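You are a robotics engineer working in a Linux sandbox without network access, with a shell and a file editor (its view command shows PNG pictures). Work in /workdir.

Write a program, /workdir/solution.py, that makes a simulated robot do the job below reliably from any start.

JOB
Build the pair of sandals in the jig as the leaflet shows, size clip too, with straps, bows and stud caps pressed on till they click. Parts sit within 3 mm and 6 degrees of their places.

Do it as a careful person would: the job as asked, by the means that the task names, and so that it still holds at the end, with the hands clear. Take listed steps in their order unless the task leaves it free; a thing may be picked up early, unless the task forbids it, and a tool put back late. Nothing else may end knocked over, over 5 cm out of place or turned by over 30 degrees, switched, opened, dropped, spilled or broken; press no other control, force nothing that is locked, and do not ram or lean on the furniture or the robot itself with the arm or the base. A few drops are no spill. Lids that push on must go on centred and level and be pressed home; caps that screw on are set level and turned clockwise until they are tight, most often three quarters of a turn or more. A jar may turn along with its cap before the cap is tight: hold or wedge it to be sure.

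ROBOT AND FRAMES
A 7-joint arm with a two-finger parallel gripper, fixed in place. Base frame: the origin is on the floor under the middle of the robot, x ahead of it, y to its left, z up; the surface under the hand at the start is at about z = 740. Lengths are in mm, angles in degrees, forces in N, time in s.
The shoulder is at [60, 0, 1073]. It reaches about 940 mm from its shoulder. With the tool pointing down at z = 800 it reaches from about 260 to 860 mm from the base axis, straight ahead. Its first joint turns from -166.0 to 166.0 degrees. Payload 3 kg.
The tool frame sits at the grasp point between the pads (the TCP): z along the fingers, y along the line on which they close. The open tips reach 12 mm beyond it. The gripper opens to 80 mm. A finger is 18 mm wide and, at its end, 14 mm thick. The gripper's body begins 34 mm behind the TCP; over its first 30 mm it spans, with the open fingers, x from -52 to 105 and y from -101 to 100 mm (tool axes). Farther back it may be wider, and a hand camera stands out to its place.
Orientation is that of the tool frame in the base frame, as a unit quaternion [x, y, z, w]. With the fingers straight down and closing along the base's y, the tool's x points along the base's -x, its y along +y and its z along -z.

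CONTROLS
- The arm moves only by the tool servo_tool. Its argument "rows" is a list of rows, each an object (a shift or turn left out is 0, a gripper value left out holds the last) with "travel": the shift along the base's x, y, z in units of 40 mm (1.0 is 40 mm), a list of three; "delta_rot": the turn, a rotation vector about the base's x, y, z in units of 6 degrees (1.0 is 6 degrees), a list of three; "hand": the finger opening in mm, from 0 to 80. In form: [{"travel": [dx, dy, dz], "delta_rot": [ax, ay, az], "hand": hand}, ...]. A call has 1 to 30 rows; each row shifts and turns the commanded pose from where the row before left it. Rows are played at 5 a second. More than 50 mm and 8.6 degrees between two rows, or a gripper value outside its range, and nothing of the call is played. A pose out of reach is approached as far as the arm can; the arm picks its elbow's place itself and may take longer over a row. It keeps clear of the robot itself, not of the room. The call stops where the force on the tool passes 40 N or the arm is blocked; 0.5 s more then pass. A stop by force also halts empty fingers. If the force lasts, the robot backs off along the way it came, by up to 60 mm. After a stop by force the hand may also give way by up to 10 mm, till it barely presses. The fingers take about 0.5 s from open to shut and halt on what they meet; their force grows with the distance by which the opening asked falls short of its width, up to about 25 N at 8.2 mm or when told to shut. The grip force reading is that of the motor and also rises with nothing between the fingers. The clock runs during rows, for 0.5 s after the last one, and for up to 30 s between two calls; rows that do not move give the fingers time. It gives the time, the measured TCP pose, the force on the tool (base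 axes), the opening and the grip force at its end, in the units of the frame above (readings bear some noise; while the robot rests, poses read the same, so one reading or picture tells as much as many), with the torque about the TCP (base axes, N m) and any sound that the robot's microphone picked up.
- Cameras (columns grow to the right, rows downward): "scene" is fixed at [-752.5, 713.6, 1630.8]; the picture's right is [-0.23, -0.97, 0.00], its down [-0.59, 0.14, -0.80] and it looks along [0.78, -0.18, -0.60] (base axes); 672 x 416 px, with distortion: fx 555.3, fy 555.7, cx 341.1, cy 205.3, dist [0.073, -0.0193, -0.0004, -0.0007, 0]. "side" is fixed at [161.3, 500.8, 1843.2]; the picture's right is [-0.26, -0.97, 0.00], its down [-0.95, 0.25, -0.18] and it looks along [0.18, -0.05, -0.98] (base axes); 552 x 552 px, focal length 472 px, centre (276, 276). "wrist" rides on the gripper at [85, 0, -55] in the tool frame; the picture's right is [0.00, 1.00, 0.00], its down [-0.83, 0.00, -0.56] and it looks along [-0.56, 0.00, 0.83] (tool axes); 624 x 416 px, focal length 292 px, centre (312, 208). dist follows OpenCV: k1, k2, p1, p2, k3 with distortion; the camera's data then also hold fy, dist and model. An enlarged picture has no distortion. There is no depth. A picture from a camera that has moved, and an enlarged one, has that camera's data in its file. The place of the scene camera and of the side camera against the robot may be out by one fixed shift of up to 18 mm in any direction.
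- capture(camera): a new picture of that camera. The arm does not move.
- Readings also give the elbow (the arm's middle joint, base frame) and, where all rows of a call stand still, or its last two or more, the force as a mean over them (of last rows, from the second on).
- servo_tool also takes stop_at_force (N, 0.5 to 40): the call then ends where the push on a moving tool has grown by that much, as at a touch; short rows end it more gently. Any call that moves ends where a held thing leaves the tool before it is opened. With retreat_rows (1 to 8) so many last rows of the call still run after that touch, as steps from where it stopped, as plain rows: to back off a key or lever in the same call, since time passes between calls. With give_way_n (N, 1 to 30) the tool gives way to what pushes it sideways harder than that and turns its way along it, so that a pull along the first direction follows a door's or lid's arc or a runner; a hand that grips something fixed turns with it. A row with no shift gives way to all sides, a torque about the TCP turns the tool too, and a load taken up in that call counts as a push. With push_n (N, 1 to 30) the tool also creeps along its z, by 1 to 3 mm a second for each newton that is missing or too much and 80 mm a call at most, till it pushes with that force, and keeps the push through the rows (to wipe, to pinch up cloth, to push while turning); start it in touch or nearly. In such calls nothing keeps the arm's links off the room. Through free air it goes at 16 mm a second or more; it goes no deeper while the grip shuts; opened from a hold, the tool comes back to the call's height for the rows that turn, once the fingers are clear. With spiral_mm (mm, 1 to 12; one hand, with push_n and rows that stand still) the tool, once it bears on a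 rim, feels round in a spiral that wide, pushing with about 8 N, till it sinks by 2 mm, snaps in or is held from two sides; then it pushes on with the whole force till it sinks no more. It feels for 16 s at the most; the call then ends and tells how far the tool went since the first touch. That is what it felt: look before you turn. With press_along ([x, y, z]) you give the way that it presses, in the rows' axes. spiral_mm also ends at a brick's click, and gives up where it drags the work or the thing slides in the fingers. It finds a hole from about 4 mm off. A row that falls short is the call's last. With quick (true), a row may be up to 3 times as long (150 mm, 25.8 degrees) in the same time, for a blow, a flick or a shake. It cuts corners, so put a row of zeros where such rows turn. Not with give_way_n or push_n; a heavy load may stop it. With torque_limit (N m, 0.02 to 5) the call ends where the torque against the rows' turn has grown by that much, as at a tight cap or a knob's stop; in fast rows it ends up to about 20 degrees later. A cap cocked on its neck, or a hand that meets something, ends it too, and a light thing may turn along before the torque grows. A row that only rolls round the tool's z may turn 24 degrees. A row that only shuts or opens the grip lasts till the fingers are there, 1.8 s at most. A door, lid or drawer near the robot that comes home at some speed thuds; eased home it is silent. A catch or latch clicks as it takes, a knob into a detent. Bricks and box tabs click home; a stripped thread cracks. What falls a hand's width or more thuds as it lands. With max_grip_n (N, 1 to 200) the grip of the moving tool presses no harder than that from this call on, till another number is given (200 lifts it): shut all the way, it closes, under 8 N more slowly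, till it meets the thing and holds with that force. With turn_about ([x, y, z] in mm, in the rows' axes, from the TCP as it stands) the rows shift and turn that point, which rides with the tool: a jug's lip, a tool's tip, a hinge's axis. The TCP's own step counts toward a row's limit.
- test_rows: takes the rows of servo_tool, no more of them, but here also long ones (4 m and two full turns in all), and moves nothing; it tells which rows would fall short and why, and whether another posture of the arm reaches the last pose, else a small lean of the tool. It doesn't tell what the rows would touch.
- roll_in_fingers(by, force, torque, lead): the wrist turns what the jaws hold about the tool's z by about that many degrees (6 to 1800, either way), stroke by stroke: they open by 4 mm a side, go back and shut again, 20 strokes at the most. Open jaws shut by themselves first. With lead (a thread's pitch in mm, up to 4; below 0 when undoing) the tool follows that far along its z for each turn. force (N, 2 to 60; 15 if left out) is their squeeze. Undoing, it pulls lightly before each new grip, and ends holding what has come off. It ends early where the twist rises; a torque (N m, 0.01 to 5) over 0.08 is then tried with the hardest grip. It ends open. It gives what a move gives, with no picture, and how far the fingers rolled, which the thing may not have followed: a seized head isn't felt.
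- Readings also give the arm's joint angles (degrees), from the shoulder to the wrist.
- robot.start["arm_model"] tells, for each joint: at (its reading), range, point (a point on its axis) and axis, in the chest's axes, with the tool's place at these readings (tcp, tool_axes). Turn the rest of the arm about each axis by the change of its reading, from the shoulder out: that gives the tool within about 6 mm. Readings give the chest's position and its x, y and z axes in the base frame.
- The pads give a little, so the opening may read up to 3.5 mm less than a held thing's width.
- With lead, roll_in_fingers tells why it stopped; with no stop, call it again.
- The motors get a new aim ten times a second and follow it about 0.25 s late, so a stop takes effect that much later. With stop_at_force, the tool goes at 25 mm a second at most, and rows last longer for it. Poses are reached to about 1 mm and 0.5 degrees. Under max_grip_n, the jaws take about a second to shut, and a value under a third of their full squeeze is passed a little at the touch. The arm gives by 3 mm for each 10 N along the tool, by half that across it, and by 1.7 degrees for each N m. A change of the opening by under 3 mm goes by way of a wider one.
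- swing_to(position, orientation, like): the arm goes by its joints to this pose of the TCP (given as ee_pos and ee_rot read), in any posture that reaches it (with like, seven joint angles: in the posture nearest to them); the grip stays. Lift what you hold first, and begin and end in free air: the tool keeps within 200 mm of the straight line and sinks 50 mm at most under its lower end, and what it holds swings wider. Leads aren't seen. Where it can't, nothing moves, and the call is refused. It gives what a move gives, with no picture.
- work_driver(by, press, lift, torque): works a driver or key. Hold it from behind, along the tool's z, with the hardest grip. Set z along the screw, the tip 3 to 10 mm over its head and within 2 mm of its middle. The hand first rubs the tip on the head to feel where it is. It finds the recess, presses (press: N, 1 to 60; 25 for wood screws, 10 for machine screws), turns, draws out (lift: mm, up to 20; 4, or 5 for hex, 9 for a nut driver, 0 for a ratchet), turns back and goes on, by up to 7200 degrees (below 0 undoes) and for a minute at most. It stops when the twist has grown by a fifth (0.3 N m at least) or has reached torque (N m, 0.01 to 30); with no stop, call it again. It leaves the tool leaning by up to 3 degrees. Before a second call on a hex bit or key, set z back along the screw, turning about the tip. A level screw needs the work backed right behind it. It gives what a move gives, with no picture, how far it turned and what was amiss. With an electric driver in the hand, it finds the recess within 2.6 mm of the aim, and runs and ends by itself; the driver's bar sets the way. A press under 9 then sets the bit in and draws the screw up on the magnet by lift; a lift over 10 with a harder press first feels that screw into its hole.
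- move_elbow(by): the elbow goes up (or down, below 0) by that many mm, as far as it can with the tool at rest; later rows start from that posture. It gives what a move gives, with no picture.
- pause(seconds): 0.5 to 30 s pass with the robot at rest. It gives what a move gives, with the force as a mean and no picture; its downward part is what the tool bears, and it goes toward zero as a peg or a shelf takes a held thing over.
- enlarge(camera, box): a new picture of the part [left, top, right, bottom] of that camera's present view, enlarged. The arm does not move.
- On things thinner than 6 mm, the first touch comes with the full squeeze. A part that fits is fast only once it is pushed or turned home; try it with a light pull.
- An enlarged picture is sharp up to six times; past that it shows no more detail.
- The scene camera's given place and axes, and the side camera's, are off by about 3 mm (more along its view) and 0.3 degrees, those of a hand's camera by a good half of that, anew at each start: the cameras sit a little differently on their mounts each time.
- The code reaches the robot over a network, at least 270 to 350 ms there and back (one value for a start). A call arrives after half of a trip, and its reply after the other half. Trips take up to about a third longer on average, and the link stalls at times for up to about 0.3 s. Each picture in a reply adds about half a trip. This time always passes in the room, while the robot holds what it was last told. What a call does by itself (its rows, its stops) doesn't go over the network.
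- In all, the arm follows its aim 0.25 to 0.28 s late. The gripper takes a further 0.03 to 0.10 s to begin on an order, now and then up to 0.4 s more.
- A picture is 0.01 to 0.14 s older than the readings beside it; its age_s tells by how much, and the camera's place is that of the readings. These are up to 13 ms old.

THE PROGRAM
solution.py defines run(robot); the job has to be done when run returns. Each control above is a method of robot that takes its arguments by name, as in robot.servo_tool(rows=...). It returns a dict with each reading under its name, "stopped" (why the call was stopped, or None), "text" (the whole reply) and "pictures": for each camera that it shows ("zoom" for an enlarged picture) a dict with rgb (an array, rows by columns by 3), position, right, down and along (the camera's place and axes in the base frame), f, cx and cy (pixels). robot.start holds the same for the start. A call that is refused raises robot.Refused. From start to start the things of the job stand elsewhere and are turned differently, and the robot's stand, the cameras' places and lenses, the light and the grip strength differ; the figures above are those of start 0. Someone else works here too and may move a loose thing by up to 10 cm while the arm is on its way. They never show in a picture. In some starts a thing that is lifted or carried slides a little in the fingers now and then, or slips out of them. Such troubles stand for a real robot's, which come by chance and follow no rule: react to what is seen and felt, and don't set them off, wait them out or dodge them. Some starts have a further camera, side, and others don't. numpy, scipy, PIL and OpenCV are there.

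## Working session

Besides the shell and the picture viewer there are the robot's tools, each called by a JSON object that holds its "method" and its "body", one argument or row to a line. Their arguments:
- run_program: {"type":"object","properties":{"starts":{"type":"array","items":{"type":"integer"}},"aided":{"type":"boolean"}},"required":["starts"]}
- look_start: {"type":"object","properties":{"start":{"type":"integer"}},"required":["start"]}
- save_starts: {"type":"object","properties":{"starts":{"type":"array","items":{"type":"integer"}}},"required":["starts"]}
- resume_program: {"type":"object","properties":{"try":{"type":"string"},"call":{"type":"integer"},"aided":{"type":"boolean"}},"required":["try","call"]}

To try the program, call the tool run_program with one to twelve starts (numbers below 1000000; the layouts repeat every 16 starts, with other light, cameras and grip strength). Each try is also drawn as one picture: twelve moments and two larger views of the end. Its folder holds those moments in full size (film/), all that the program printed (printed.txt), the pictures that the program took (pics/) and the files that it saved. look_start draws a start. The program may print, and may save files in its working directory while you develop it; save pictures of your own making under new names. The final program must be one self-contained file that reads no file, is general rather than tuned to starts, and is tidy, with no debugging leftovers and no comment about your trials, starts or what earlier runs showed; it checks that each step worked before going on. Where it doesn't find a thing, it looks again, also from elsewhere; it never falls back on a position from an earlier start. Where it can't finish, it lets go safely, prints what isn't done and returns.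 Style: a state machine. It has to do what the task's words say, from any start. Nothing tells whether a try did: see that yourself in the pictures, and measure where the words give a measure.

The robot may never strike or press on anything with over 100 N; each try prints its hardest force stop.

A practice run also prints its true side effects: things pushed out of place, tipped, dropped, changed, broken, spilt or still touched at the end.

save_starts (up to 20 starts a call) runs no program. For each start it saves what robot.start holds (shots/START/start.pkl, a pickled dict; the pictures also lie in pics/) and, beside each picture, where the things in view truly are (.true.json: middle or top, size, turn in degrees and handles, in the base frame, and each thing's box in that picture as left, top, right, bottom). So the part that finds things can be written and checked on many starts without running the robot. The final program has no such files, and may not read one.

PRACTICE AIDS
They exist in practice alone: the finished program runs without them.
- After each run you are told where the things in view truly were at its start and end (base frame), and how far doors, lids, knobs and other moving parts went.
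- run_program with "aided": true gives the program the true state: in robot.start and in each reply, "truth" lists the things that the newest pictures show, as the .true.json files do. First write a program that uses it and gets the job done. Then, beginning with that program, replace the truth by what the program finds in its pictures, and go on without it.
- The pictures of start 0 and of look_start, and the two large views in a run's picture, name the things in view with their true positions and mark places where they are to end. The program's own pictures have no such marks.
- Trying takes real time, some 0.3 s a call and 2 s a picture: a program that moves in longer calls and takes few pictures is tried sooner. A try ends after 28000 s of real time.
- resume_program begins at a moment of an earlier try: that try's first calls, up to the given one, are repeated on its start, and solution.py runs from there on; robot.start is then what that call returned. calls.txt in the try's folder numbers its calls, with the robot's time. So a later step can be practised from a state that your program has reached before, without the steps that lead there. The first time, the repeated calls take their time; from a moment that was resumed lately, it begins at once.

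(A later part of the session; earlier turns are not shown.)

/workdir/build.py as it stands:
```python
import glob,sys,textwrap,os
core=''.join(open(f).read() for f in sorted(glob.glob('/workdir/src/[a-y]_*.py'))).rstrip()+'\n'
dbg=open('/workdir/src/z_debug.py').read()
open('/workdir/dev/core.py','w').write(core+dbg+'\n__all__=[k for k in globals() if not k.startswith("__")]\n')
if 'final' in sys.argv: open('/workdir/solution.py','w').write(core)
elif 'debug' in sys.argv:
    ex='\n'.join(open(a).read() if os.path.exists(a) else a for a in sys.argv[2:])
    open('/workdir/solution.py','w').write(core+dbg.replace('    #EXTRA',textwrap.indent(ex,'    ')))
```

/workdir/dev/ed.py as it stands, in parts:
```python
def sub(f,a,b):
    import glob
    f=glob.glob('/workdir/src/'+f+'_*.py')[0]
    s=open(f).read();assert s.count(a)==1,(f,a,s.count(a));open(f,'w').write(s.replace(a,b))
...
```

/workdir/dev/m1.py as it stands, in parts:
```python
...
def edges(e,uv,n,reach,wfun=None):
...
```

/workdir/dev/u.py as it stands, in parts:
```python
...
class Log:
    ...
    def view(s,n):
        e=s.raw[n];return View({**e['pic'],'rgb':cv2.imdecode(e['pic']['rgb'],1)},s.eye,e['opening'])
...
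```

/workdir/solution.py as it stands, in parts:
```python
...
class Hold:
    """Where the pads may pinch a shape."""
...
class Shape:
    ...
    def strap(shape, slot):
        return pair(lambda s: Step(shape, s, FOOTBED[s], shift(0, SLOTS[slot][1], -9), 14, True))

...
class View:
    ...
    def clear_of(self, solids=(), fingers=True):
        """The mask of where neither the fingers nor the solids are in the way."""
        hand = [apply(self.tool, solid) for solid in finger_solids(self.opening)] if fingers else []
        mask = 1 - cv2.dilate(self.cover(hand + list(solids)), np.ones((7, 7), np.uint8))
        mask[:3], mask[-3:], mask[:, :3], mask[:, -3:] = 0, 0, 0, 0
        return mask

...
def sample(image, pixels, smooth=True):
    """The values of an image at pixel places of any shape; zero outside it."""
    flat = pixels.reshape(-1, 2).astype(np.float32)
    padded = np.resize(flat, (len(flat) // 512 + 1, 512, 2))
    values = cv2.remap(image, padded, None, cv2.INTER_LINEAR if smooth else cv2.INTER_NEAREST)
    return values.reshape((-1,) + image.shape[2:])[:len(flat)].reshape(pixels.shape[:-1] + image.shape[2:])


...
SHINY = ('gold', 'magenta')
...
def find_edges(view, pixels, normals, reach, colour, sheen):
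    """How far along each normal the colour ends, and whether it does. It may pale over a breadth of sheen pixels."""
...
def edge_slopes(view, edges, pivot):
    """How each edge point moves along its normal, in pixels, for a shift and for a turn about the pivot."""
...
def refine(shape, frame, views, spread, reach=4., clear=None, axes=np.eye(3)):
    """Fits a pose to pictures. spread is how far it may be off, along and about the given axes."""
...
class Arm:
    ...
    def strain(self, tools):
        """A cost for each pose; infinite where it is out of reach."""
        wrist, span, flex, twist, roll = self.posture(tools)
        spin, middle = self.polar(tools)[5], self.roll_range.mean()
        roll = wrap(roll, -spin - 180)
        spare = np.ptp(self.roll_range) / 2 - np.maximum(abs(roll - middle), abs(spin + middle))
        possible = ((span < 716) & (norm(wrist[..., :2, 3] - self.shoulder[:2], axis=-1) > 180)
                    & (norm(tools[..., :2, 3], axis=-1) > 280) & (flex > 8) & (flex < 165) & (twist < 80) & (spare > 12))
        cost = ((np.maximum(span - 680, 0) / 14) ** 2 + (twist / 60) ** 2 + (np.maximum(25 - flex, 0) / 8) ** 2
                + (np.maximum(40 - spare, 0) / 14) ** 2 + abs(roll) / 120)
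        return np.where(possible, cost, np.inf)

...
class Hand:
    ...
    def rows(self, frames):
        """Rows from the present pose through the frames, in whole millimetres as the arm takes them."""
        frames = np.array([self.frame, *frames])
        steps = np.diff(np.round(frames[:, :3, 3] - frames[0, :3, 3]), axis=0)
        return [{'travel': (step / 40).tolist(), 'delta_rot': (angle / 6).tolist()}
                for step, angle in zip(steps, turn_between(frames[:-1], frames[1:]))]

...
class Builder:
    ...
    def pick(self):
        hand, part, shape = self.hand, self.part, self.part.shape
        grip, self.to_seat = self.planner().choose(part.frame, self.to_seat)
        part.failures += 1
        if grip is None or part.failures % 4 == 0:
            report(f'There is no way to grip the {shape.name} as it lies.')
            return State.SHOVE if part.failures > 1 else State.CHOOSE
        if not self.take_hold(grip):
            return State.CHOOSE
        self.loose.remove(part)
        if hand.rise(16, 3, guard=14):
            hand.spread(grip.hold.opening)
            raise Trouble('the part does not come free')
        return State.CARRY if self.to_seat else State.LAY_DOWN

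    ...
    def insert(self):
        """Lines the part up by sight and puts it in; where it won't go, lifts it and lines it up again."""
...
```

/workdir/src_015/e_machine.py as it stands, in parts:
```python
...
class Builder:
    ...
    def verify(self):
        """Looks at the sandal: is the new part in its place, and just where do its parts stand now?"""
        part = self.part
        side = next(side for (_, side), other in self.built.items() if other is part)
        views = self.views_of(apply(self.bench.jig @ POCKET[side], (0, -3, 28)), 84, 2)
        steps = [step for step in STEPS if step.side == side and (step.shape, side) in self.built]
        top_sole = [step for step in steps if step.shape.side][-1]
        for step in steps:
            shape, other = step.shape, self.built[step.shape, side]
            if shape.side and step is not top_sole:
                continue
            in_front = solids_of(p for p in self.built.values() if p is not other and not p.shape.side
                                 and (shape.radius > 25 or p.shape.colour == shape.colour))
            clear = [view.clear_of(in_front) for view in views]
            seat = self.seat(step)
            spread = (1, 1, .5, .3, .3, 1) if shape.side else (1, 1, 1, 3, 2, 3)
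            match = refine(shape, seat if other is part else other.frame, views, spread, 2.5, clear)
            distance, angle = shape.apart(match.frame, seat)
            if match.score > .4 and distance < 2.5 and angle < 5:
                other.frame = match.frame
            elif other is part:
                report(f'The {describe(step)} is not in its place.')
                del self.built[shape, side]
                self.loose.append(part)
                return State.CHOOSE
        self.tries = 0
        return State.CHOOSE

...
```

```bash
cd /workdir && sed -n 331,600p src/e_machine.py; cat src/z_debug.py
```

```text
        point = apply(self.in_hand, self.hold.point)
        sight = unit((point - CAMERA[:3, 3]) * (1, 0, 1))
        ways = [np.cross(sight, (0, 1, 0))] + [sight] * (not shape.small)
        shifted = [self.in_hand] + [pose(length * way) @ self.in_hand for way in ways for length in (-4, 4)]
        swung = [about(point, turn(y=angle)) @ self.in_hand for angle in (-30, -12, 0, 12, 30)]
        best = fit(self.pinched, (.1, .4, .1, .3, .25, .7), 1.5)
        slide = .2 if shape.small else 2
        for starts, swing, margin in ((shifted, .25, .08), (swung, 6, .25 if shape is CAP else .1)):
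            spread = (slide, .4, slide, .4, swing, .8)
            slid = max((fit(start, spread, 4) for start in starts), key=lambda match: match.score)
            if slid.score > best.score + margin:
                best = slid
        if best.score > .3:
            self.in_hand = inv(view.tool) @ best.frame

    def carry_to(self, tool):
        self.hand.travel(tool, self.terrain(), apply(self.in_hand, self.part.shape.skin))

    def lay_down(self):
        """Lays the held part on a free piece of table, to be gripped anew."""
        hand, part = self.hand, self.part
        self.measure_in_hand()
        way = self.planner().lay_down([Grip(0, self.hold, hand.frame, inv(self.in_hand))], part.frame)
        tool = way.tool if way else part.frame @ inv(self.in_hand)
        frame = tool @ self.in_hand
        try:
            self.carry_to(shift(z=14) @ tool)
            self.measure_in_hand()
            tool = frame @ inv(self.in_hand)
            hand.follow([shift(z=10) @ tool], 5, guard=6)
            hand.follow([shift(z=-1) @ tool], 1, guard=3)
        except Blocked:
            hand.follow([shift(z=-15) @ hand.frame], 1, guard=3)
        part.frame = hand.frame @ self.in_hand
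        self.loose.append(part)
        self.let_go()
        part.failures = 0
        return State.CHOOSE

    def let_go(self):
        self.hand.spread(self.hold.opening)
        self.hand.rise(30)

    # ------------------------------------------------------------ seating

    def carry(self):
        """Brings the part over its seat, if the grip still allows it to be seated."""
        self.measure_in_hand()
        tool = self.planner().seated_tool(inv(self.in_hand), self.hold, 1.5)
        if tool is None:
            return State.LAY_DOWN
        self.carry_to(shift(z=self.step.depth + 12) @ tool)
        return State.INSERT

    def insert(self):
        """Lines the part up by sight and puts it in; where it won't go, lifts it and lines it up again."""
        hand, step, planner, snaps = self.hand, self.step, self.planner(), self.hand.snaps
        seat, self.unchecked = self.seat(step), [step.side]
        for attempt, nudge in enumerate(self.NUDGES, 1):
            self.measure_in_hand()
            tool = step.shape.twin_nearest(seat @ shift(*nudge), hand.frame @ self.in_hand) @ inv(self.in_hand)
            if np.isinf(planner.pressing_costs(tool[None], self.hold, 2.5)[0]):
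                break
            hand.settle(shift(z=step.depth + 4) @ tool)
            home = tool[2, 3]
            if self.set_on(home, attempt == len(self.NUDGES)) if step.shape.small else self.press_in(home):
                if step.shape is CLIP:
                    hand.settle(pose(seat[:3, 0] * self.astray(step)) @ hand.frame)
                self.part.frame = hand.frame @ self.in_hand
                self.count_in(self.part, hand.snaps > snaps)
                self.let_go()
                return State.VERIFY
            hand.follow([hand.at_height(home + step.depth + 8)], 3, guard=14)
        return State.LAY_DOWN

    def astray(self, step):
        """How far the held part has yet to go across the sandal to be in the middle of its seat."""
        return -(inv(self.seat(step)) @ self.hand.frame @ self.in_hand)[0, 3]

    def press_in(self, home):
        """Pushes a sole or strap down and, where it rides up, feels round; tells whether it went home."""
        hand, step, snaps = self.hand, self.step, self.hand.snaps
        touch, force = (3, 8) if step.clicks else (6, 10)

        def is_home():
            return hand.snaps > snaps if step.clicks else hand.frame[2, 3] < home + .45 * min(step.depth, 4)

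        hand.follow([hand.at_height(home - 4)], 1, guard=touch)
        if not is_home() and hand.frame[2, 3] > home + 1.3:
            hand.push(force - 2, circling=True)
        if not is_home() and hand.frame[2, 3] < home + .7 * step.depth:
            hand.push(force)
        return is_home()

    def set_on(self, home, circling):
        """Lowers a small part over its stud or band and tells whether it went on.

        It is not pressed while it is held, for the hand would then wrench the strap under it.
        """
        hand = self.hand

        def is_on():
            return hand.frame[2, 3] < home + 2.5

        for guard in (2.4, 4):
            if not is_on():
                hand.follow([hand.at_height(home + 1.2)], 1, guard=guard)
        if circling and not is_on():
            hand.push(4, circling=True)
        return is_on()

    def count_in(self, part, clicked):
        """Takes the present step for done, till a look at the sandal says otherwise."""
        step = self.step
        self.built[step.shape, step.side], part.clicked = part, clicked
        self.unchecked = [step.side, -step.side] if step is STEPS[-1] else [step.side]

    def verify(self):
        """Looks at a sandal: are its parts in their places, and just where do they stand now?"""
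        side = self.unchecked.pop(0)
        views = self.views_of(apply(self.bench.jig @ POCKET[side], (0, -3, 28)), 84, 2)
        steps = [step for step in STEPS if step.side == side and (step.shape, side) in self.built]
        soles = [step for step in steps if step.shape.side]
        for step in steps[max(len(soles) - 1, 0):]:
            shape, part, seat = step.shape, self.built[step.shape, side], self.seat(step)
            in_front = solids_of(other for other in self.built.values() if other is not part and not other.shape.side
                                 and (not shape.small or other.shape.colour == shape.colour))
            spread = (1, 1, .5, .3, .3, 1) if shape.side else (.3, .3, .2, 1, 1, 2)
            match = refine(shape, seat, views, spread, 4 if shape.side else 2, [view.clear_of(in_front) for view in views])
            seated = match.score > .35 and self.is_seated(step, match.frame)
            part.frame = match.frame if seated else seat
            if seated and shape.side:
                self.square_up(soles, match.frame)
            if not (seated or part.clicked and match.score > .15 or any(other.host is shape for other in steps)):
                report(f'The {describe(step)} is not in its place.')
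                self.loose.append(self.built.pop((shape, side)))
        if len(self.built) > self.most_built:
            self.most_built, self.tries = len(self.built), 0
        return State.CHOOSE

    def square_up(self, soles, top):
        """Notes a stack of soles as lying level in its pocket, right under the pose of the top one."""
        frame = self.bench.under(top)
        for step in soles:
            frame = frame @ shift(z=step.seat[2, 3])
            self.built[step.shape, step.side].frame = frame

    def press_home(self):
        """Presses on one part after another with the fingertips, till all that were loose have clicked."""
        def unlikeliness(key):
            part = self.built[key]
            return part.clicked, norm((part.middle - self.hand.popped_at)[:2]) + 45 * part.shape.small

        keys = sorted(((step.shape, step.side) for step in self.clicking), key=unlikeliness)
        unclicked = [key for key in keys if not self.built[key].clicked]
        for shape, side in unclicked + (2 * keys if self.hand.pops else unclicked):
            if self.clicks_owed > 0:
                pops, self.unchecked = self.hand.pops, list({side, *self.unchecked})
                self.press_on(self.built[shape, side])
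                if pops < self.hand.pops < 20:
                    return State.RECENTRE
        for step in self.clicking:
            part = self.built[step.shape, step.side]
            if self.clicks_owed > 0 and not part.clicked and (part.frame - self.seat(step))[2, 3] > 1.5:
                report(f'The {describe(step)} stands proud and does not click.')
                part.failures = 2
                self.loose.append(self.built.pop((step.shape, step.side)))
        self.unheard += max(self.clicks_owed, 0)
        return State.VERIFY

    def press_on(self, part):
        hand, snaps = self.hand, self.hand.snaps
        top = part.frame @ shift(z=part.shape.corners[:, 2].max())
        if self.touch(self.astride(top), part.shape.shoulders) and hand.snaps == snaps:
            hand.push(6)
        part.clicked |= hand.snaps > snaps
        hand.rise(30)

    def astride(self, spot):
        """The easier tool pose that has a fingertip on either side of a spot."""
        tools = spot @ turn(z=np.array([-90, 90])) @ DOWN @ shift(z=-TIP)
        return tools[self.hand.arm.strain(tools).argmin()]

    def touch(self, tool, opening):
        """Comes down gently to a pose and a little beyond, and tells whether the fingertips met anything."""
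        hand, above = self.hand, shift(z=6) @ tool
        hand.spread(opening)
        hand.travel(above, self.terrain())
        hand.settle(above)
        return hand.follow([shift(z=-20) @ hand.frame], 1, guard=2.4)

    def straighten(self):
        """Turns a bow square that has swivelled on its stud, and presses it home. It may pop and snap meanwhile."""
        hand, step = self.hand, self.swivelled[0]
        part = self.part = self.built[BOW, step.side]
        part.twists += 1
        self.unchecked = [step.side]
        grips = Planner(self.terrain(part), BOW, self.seat(step), hand.can_reach).direct_grips(part.frame)
        other_snaps, pops = hand.snaps - part.clicked, hand.pops
        if grips and self.take_hold(grips[0]):
            for _ in range(8):
                view = hand.look(part.middle, BOW.radius + 8)
                part.frame = refine(BOW, view.tool @ self.in_hand, [view], (.4, .4, .3, .5, .5, 8), 3,
                                    [view.clear_of(fingers=False)]).frame
                self.in_hand = inv(view.tool) @ part.frame
                angle = self.swivel(step) + hand.WIND_UP * hand.reading['ft_torque'][2]
                if abs(angle) < 1 or hand.follow([about(part.middle, turn(z=-angle)) @ hand.frame], guard=8):
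                    break
            self.let_go()
            self.press_on(part)
            part.clicked = hand.snaps > other_snaps
            hand.snaps, hand.pops = other_snaps + part.clicked, pops
        return State.VERIFY

    def recentre(self):
        """Slides a sandal toward the middle of its pocket, for straps are jarred loose while it bears on the wall."""
        hand = self.hand
        side = RIGHT if apply(self.bench.to_jig, hand.popped_at)[0] > 0 else LEFT
        toe_end = shift(0, PIN_Y + 2, 5)
        spot = self.built[FOOTBED[side], side].frame @ toe_end
        inward = (self.bench.jig @ POCKET[side] @ toe_end - spot)[:3, 3] * (1, 1, 0)
        if self.touch(self.astride(spot), 12):
            hand.drag(3 * unit(inward), 4)
        hand.rise(60)
        return State.VERIFY

    # ------------------------------------------------------------ ending

    def recover(self):
        """After trouble: frees the hand and looks at everything afresh."""
        hand = self.hand
        hand.rise(40, 6, guard=20)
        if hand.held_width:
            return State.LAY_DOWN
        return State.FIND_JIG if self.bench is None else State.SURVEY if self.surveys else State.CALIBRATE

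    def park(self):
        hand = self.hand
        if hand.held_width:
            hand.follow([shift(z=self.bench.table - hand.frame[2, 3]) @ hand.frame], 2, guard=3)
            self.let_go()
        if self.bench:
            clear = self.bench.jig @ hand.aiming(np.array([0, -230, 330]), 90, 0)
            hand.travel(hand.within_reach(clear), self.terrain())
        return State.DONE


def run(robot):
    Builder(robot).run(State.FIND_JIG)


# ======== debug wrapper (development only)
import pickle as _pk, time as _tm, traceback as _tb, os as _os
np.set_printoptions(suppress=True,precision=2,linewidth=200)
def _f(v,n=1): return ','.join('%g'%(round(float(x),n)+0.) for x in np.ravel(v))
def _ypr(T):
    import warnings
    with warnings.catch_warnings():
        warnings.simplefilter('ignore'); return Rotation.from_matrix(T[:3,:3]).as_euler('ZXY',degrees=True)
def _p(T): return f'{_f(T[:3,3])}/{_f(_ypr(T))}'
def _d(T): return f'{_f(T[:3,3])}/{_f(turn_between(np.eye(4),T))}'
def _nm(sh): return sh.name[:4]+{-1:'L',1:'R',None:''}[sh.side]
_SH=[JIG]+[s for f in FAMILIES for s in f]
class _P(_pk.Pickler):
    def persistent_id(s,o):
        if isinstance(o,Shape): return ('shape',_SH.index(o))
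        if isinstance(o,Bench): return ('bench',0)
        if isinstance(o,(Terrain,Planner)) or type(o).__name__=='Proxy': return ('none',0)
        if isinstance(o,np.ndarray) and o.size>5000: return ('none',0)
        if isinstance(o,type) and globals().get(o.__name__) is o and o.__module__==Shape.__module__: return ('class',o.__name__)
def _freeze(b):
    import io; f=io.BytesIO(); r=b.hand.reading; b.hand.reading=None
    try: _P(f).dump(b)
    finally: b.hand.reading=r
    return f.getvalue()
def _thaw(E,k):
    import io
    e=E[k]; bench=None
    if e['jig'] is not None:
        bench=Bench(e['jig']); B=[x for x in E[:k] if x['kind']=='bench']
        if B: bench.__dict__.update({a:(v.astype(np.float32) if getattr(v,'dtype',0)==np.float16 else v) for a,v in B[-1].items() if a not in('kind','call')})
        if B and 'brink' not in B[-1]: bench.brink=np.maximum(1-cv2.distanceTransform(bench.top,cv2.DIST_L2,5)/140,0)
    class U(_pk.Unpickler):
        def persistent_load(s,p): return _SH[p[1]] if p[0]=='shape' else bench if p[0]=='bench' else globals()[p[1]] if p[0]=='class' else None
    return U(io.BytesIO(e['frozen'])).load()
def _load(d):
    E=[]; f=open(d+'/log.pkl','rb')
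    while 1:
        try: E.append(_pk.load(f))
        except Exception: return E
RESUME=EXPERIMENT=None
def run(robot):
    global RESUME,EXPERIMENT
    cv2.setNumThreads(1)
    out=open('out.txt','w'); log=open('log.pkl','wb'); t0=_tm.time(); G=globals(); N=dict(call=0,view=0,truth=robot.start.get('truth'))
    def say(*a): print(*a,file=out); out.flush()
    G['say']=say
    def dump(kind,**k): _pk.dump(dict(kind=kind,call=N['call'],**k),log); log.flush()
    class Proxy:
        start=robot.start; Refused=robot.Refused
        def __getattr__(s,n):
            def f(**k):
                r=getattr(robot,n)(**k); N['call']+=1
                if r.get('truth') and n=='enlarge': N['truth']=r['truth']
                if n!='servo_tool' and r.get('heard'): say('    !! heard in',n,r['heard'])
                if n=='servo_tool':
                    known={'stops so far','stopped','text','clock','ee_pos','ee_rot','wrist_force','mean force','ft_torque','grip_width','grasp_force','joint angles','elbow',"joints allow a turn about the tool's z of",'chest position','chest axes','truth','pictures'}
                    ex={a[:28]:str(b)[:110] for a,b in r.items() if a not in known and 'changed by as much' not in str(b) and b!='snap'}
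                    if ex or norm(r['wrist_force'])>14: say('    c%d'%N['call'],'spiral '+' '.join(v[:38] for v in ex.values()) if 'spiral_mm' in k else ex,'F',_f(r['wrist_force']),'w',r['grip_width'])
                    dump('move',rows=k,read={a:b for a,b in r.items() if a not in('pictures','truth','text')})
                if n=='move_elbow': say('    elbow',N['call'],_f(N['q'],0),'->',_f(r['joint angles'],0),_f(r['elbow'],0),r['stopped'])
                if 'joint angles' in r: N['q']=r['joint angles']+r['elbow']
                if n=='test_rows' and 'would fall short' in r: say('    test_rows',r['would fall short'].split('(',1)[-1][:90])
                return r
            return f
    def wrap_(cls,name,after=None,before=None):
        f=getattr(cls,name)
        def g(s,*a,**k):
            x=before(s,*a,**k) if before else None
            r=f(s,*a,**k)
            if after: after(s,r,x,*a,**k)
            return r
        setattr(cls,name,g)
    def tr(b,shape,T):
        if not N['truth']: return ''
        c=shape.middle(T)-b.hand.offset; t=min(N['truth'],key=lambda t:norm(t['centre']-c)+1000*(shape.name not in t['name'])); d=t['centre']-c
        return f"TRUTH d={_f(d)} yaw {t['yaw']} tilt {t['tilt']}" if (norm(d)>2.2 or abs(t['tilt']-norm(tipping(UP,T[:3,2])))>4) and not(shape is CAP and norm(d)>40) else ''
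    for st in State:
        if st is State.DONE: continue
        def before(s,st=st):
            if st is not State.CHOOSE: say(f"[c{N['call']} v{N['view']}] {st.name}",*([s.step and describe(s.step),'|',s.part and s.part.shape.name,'try',s.tries,f'{_tm.time()-t0:.0f}s'] if st is State.LOCATE else []))
            dump('state',name=st.name,frozen=_freeze(s),jig=s.bench and s.bench.jig,mount=s.hand.eye.mount,colour=s.hand.eye.table_colour,view=N['view'],offset=s.hand.offset); R.clear(); N.pop('m',0)
        def after(s,r,x,st=st):
            if st is State.CALIBRATE: say('  jig',_p(s.bench.jig),'mount',_p(s.hand.eye.mount),s.hand.eye.table_colour)
            if st is State.SURVEY:
                say('  '+' '.join(f'{_nm(p.shape)}({_f(apply(s.bench.to_jig,p.middle),0)})'+(f't{norm(tipping(UP,p.frame[:3,2])):.0f}' if p.frame[2,2]<.98 else '') for p in s.loose),'NO LEAFLET'*(s.bench.leaflet is None))
                dump('bench',**{a:(v.astype(np.float16) if getattr(v,'dtype',0)==np.float32 else v) for a,v in s.bench.__dict__.items() if a not in 'xy'})
            if st is State.LOCATE: say('  ->',_nm(s.part.shape),_p(s.bench.to_jig@s.part.frame),N.pop('m',''),tr(s,s.part.shape,s.part.frame))
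        wrap_(Builder,st.name.lower(),after,before)
    def seen(s,v,x,pic):
        dump('view',n=N['view'],pic={k:(cv2.imencode('.png',a)[1] if k=='rgb' else a) for k,a in pic.items()},opening=s.opening,truth=N['truth']); N['view']+=1
    wrap_(Hand,'register',seen)
    wrap_(Search,'match',lambda s,r,x,sh,*a:N.__setitem__('m',(N.get('m','') if len(s.views)<6 else '')+(f' {_nm(sh)}:{r.score:.2f}' if len(s.views)<6 else '')))
    def chosen(s,r,x,*a):
        g=r[0]; say('  grip',g and (f'cost {g.cost:.0f} hold {s.shape.holds.index(g.hold)} pad {_f(apply(inv(g.grasp),g.hold.point)[::2],0)} lean {norm(tipping(-UP,g.tool[:3,2])):.0f} strain {s.arm.strain(g.tool):.0f}'),'' if r[1] else 'VIA','%.0fs'%(_tm.time()-x))
    wrap_(Planner,'choose',chosen,lambda *a:_tm.time())
    wrap_(Planner,'shove',lambda s,r,x,*a:say('!! shove',r and (_f(apply(s.terrain.bench.to_jig,r[0][:3,3]),0),_f(s.terrain.bench.to_jig[:3,:3]@r[1],0))))
    _ref=G['refine']; R=[]
    def refine_(*a,**k):
        m=_ref(*a,**k); R.append(m); del R[:-30]; return m
    G['refine']=refine_
    def inh(s,r,x,*a):
        sh=s.part.shape; d,t=sh.middle(s.in_hand)-sh.middle(x),turn_between(x,s.in_hand); q=tr(s,sh,s.hand.frame@s.in_hand); best=max([m.score for m in R]+[0])
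        if q or best<.4 or norm(d)>1.2 or norm(t)>2.5: say(f"  v{N['view']-1} in hand {R[0].score:.2f}/{best:.2f} moved {_f(d)}/{_f(t)} w",s.hand.opening,q)
        dump('inhand',view=N['view']-1,before=x,after=s.in_hand,shape=_SH.index(sh),score=best)
    wrap_(Builder,'measure_in_hand',inh,lambda s,*a:(R.clear(),s.in_hand)[1])
    def off(s): T=s.hand.frame@s.in_hand; return _d(inv(s.part.shape.twin_nearest(s.seat(s.step),T))@T)
    G['off']=off
    def pressed(s,r,x,*a): say(f'  press {r}',f'{s.hand.snaps}-{s.hand.pops}','aim',x,'end',off(s))
    wrap_(Builder,'press_in',pressed,lambda s,*a:off(s)); wrap_(Builder,'set_on',pressed,lambda s,*a:off(s))
    def verified(s,r,x):
        o=[]
        for m in R:
            st=min((t for t in STEPS if t.shape is m.shape),key=lambda t:norm(s.seat(t)[:3,3]-m.frame[:3,3])); ref=s.bench.jig@POCKET[st.side]@shift(z=dict(o=0,m=7,f=19)[m.shape.name[0]]) if m.shape.side else s.seat(st); o.append(f'{_nm(m.shape)} {m.score:.2f} {_d(inv(ref)@m.frame)}')
        say('  seen',' | '.join(o[:1]+o[1:][-1:]))
    wrap_(Builder,'verify',verified)
    wrap_(Builder,'press_on',lambda s,r,x,p:say('  press_on',_nm(p.shape),_f(apply(inv(p.frame),s.hand.frame[:3,3])-(0,0,42)),f'{s.hand.snaps}-{s.hand.pops}'))
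    def report_(*w):
        say('!!',*w)
        if 'Not done' in w[0] or 'built' in w[0]: print(*w)
    G['report']=report_
    #EXTRA
    try:
        if RESUME:
            E=_load('/workdir/runs/'+RESUME[0]); k=[k for k,e in enumerate(E) if e['kind']=='state' and e['call']==RESUME[1]][RESUME[2] if len(RESUME)>2 else -1]
            dump('start',start=E[0]['start']); N['call']=RESUME[1]
            for x in [x for x in E[:k] if x['kind']=='bench'][-1:]: dump(**{a:v for a,v in x.items() if a!='call'})
            v=next(e for e in E if e['kind']=='view'); Proxy.start={**E[0]['start'],'pictures':{'wrist':{**v['pic'],'rgb':cv2.imdecode(v['pic']['rgb'],1)}}}
            b=Builder(Proxy()); old=_thaw(E,k); fresh=b.hand; fresh.__dict__.update({a:v for a,v in old.hand.__dict__.items() if a not in('robot','arm')})
            b.__dict__.update({a:v for a,v in old.__dict__.items() if a not in('robot','hand')}); T=fresh.frame; fresh.note(robot.start); fresh.frame=T
            EXPERIMENT(b,robot) if EXPERIMENT else b.run(State[E[k]['name']])
        else:
            dump('start',start={k:v for k,v in robot.start.items() if k!='pictures'})
            Builder(Proxy()).run(State.FIND_JIG)
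    except Exception: say(_tb.format_exc()); print(_tb.format_exc()[-600:])
    say('end %.0fs calls %d'%(_tm.time()-t0,N['call']))
```

```bash
cd /workdir && cp -r src src_043 && awk 'length>120{print FILENAME": "FNR": "$0}' src/[a-e]*.py; python3 -m pyflakes --version 2>&1; python3 -m pycodestyle --version 2>&1; cat dev/ed.py; cat dev/s.sh
```

```text
src/a_shapes.py: 196:     leeway: float = 7.  # by how much a thing under the shape may be wider than it, as drawn, and fit between the fingers
src/a_shapes.py: 360:     holds += [Hold(spin, (0, 0, 5.5), width, 8, False) for spin, width in ((65, 33.7), (115, 33.7), (45, 31.6), (135, 31.6))]
src/a_shapes.py: 361:     holds += [Hold(90, (x, 0, z), width, 14, False, 20, cant=90) for x, z, width in ((0, 5.4, 10.8), (-15, 4.5, 8.4), (15, 4.5, 8.4))]
src/b_vision.py: 155:     likeness = [sample(layer, places - normals[:, None] * inward) for inward in np.linspace(0, sheen, 4 if sheen else 1)]
src/b_vision.py: 196:             offsets, found = find_edges(view, pixels[keep], normals[keep], reach, colour, 2.4 / grain * (colour in SHINY))
src/b_vision.py: 231:             rows.append((edge_slopes(view, edges, pivot) @ both * grain, edges.offsets * grain, edges.found, share, noise))
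src/c_plan.py: 145:         """Places the racks by the parts that are still in them: a rail on a plate for each sole, a peg by each strap."""
src/c_plan.py: 341:                     & (norm(tools[..., :2, 3], axis=-1) > 280) & (flex > 8) & (flex < 165) & (twist < 80) & (spare > 12))
src/e_machine.py: 459:             match = refine(shape, seat, views, spread, 4 if shape.side else 2, [view.clear_of(in_front) for view in views])
python3.13: No module named pyflakes
python3.13: No module named pycodestyle
def sub(f,a,b):
    import glob
    f=glob.glob('/workdir/src/'+f+'_*.py')[0]
    s=open(f).read();assert s.count(a)==1,(f,a,s.count(a));open(f,'w').write(s.replace(a,b))
def between(f,a,b,new):
    import glob
    f=glob.glob('/workdir/src/'+f+'_*.py')[0]
    s=open(f).read();assert s.count(a)==1,(f,a,s.count(a));i=s.index(a);j=s.index(b,i+len(a)) if b else len(s);open(f,'w').write(s[:i]+new+s[j:])
#!/bin/bash
# summary of anomalies
for r in "$@"; do echo "== $r"; awk '/^\[c/{c=$1$2} /LOCATE/{w=$4" "$5} /!!|press False|stops so far|pop|thud|leant|Traceback|Error|^end|passed its limit/{print c,w":",$0}' /workdir/runs/$r/out.txt | cut -c1-${W:-150} | head -${N:-14}; done
```

```bash
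cd /workdir && python3 - <<'E'
import sys; sys.path.insert(0,'/workdir/dev')
from ed import *
sub('a',"    leeway: float = 7.  # by how much a thing under the shape may be wider than it, as drawn, and fit between the fingers",
        "    leeway: float = 7.  # by how much a thing under the shape may be wider than it and still fit between the fingers")
sub('a',"""    holds += [Hold(spin, (0, 0, 5.5), width, 8, False) for spin, width in ((65, 33.7), (115, 33.7), (45, 31.6), (135, 31.6))]
    holds += [Hold(90, (x, 0, z), width, 14, False, 20, cant=90) for x, z, width in ((0, 5.4, 10.8), (-15, 4.5, 8.4), (15, 4.5, 8.4))]
""","""    holds += [Hold(spin, (0, 0, 5.5), width, 8, False)
              for spin, width in ((65, 33.7), (115, 33.7), (45, 31.6), (135, 31.6))]
    holds += [Hold(90, (x, 0, z), width, 14, False, 20, cant=90)
              for x, z, width in ((0, 5.4, 10.8), (-15, 4.5, 8.4), (15, 4.5, 8.4))]
""")
sub('b',"""    likeness = [sample(layer, places - normals[:, None] * inward) for inward in np.linspace(0, sheen, 4 if sheen else 1)]
""","""    likeness = [sample(layer, places - normals[:, None] * inset) for inset in np.linspace(0, sheen, 4 if sheen else 1)]
""")
sub('b',"""            offsets, found = find_edges(view, pixels[keep], normals[keep], reach, colour, 2.4 / grain * (colour in SHINY))
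""","""            sheen = 2.4 / grain * (colour in SHINY)
            offsets, found = find_edges(view, pixels[keep], normals[keep], reach, colour, sheen)
""")
sub('b',"""            rows.append((edge_slopes(view, edges, pivot) @ both * grain, edges.offsets * grain, edges.found, share, noise))
""","""            slopes = edge_slopes(view, edges, pivot) @ both * grain
            rows.append((slopes, edges.offsets * grain, edges.found, share, noise))
""")
sub('c','''"""Places the racks by the parts that are still in them: a rail on a plate for each sole, a peg by each strap."""''',
        '''"""Places the racks by the parts still in them: a rail on a plate for each sole, a peg by each strap."""''')
sub('c',"""        possible = ((span < 716) & (norm(wrist[..., :2, 3] - self.shoulder[:2], axis=-1) > 180)
                    & (norm(tools[..., :2, 3], axis=-1) > 280) & (flex > 8) & (flex < 165) & (twist < 80) & (spare > 12))
""","""        possible = ((span < 716) & (norm(wrist[..., :2, 3] - self.shoulder[:2], axis=-1) > 180) & (spare > 12)
                    & (norm(tools[..., :2, 3], axis=-1) > 280) & (flex > 8) & (flex < 165) & (twist < 80))
""")
sub('e',"""            match = refine(shape, seat, views, spread, 4 if shape.side else 2, [view.clear_of(in_front) for view in views])
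""","""            clear = [view.clear_of(in_front) for view in views]
            match = refine(shape, seat, views, spread, 4 if shape.side else 2, clear)
""")
sub('e',"""        hand, part, shape = self.hand, self.part, self.part.shape
        grip, self.to_seat""","""        hand, part = self.hand, self.part
        grip, self.to_seat""")
sub('e',"There is no way to grip the {shape.name} as it lies.","There is no way to grip the {part.shape.name} as it lies.")
E
python3 build.py final && cat > dev/lint.py <<'E'
import ast,sys,re
src=open('/workdir/solution.py').read(); t=ast.parse(src)
# unused locals
for f in ast.walk(t):
    if isinstance(f,ast.FunctionDef):
        st={n.id for n in ast.walk(f) if isinstance(n,ast.Name) and isinstance(n.ctx,ast.Store)}|{a.arg for a in f.args.args}
        ld={n.id for n in ast.walk(f) if isinstance(n,ast.Name) and isinstance(n.ctx,ast.Load)}
        u=st-ld-{'_','self'}
        if u: print('unused',f.name,f.lineno,u)
names=[n.id for n in ast.walk(t) if isinstance(n,ast.Name) and isinstance(n.ctx,ast.Load)]+[n.attr for n in ast.walk(t) if isinstance(n,ast.Attribute) and isinstance(n.ctx,ast.Load)]
for n in ast.walk(t):
    if isinstance(n,(ast.FunctionDef,ast.ClassDef)) and n.name not in names: print('def unused',n.name)
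    if isinstance(n,ast.Attribute) and isinstance(n.ctx,ast.Store) and n.attr not in names: print('attr unused',n.attr)
    if isinstance(n,ast.Name) and isinstance(n.ctx,ast.Store) and n.id not in names and n.id!='_': print('name unused',n.id,n.lineno)
    if isinstance(n,(ast.Import,ast.ImportFrom)):
        for a in n.names:
            if (a.asname or a.name) not in names: print('import unused',a.name)
print('long',[i+1 for i,l in enumerate(src.splitlines()) if len(l)>120],len(src.splitlines()),'lines')
E
python3 dev/lint.py
```

```text
def unused __init__
attr unused __doc__
def unused __init__
def unused __init__
def unused __init__
def unused __init__
def unused __init__
def unused __init__
attr unused __doc__
attr unused __doc__
def unused __init__
def unused __init__
def unused __init__
def unused survey
def unused locate
def unused pick
def unused carry
def unused verify
def unused press_home
def unused straighten
def unused recentre
def unused recover
def unused park
name unused basin 216
long [] 2275 lines
```

```bash
cd /workdir && python3 build.py debug && tail -18 solution.py | head -5; df -h /workdir | tail -1; du -sh runs
```

```text
        say('!!',*w)
        if 'Not done' in w[0] or 'built' in w[0]: print(*w)
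    G['report']=report_

    try:
/dev/vda        252G   14G   68G  18% /
13G	runs
```

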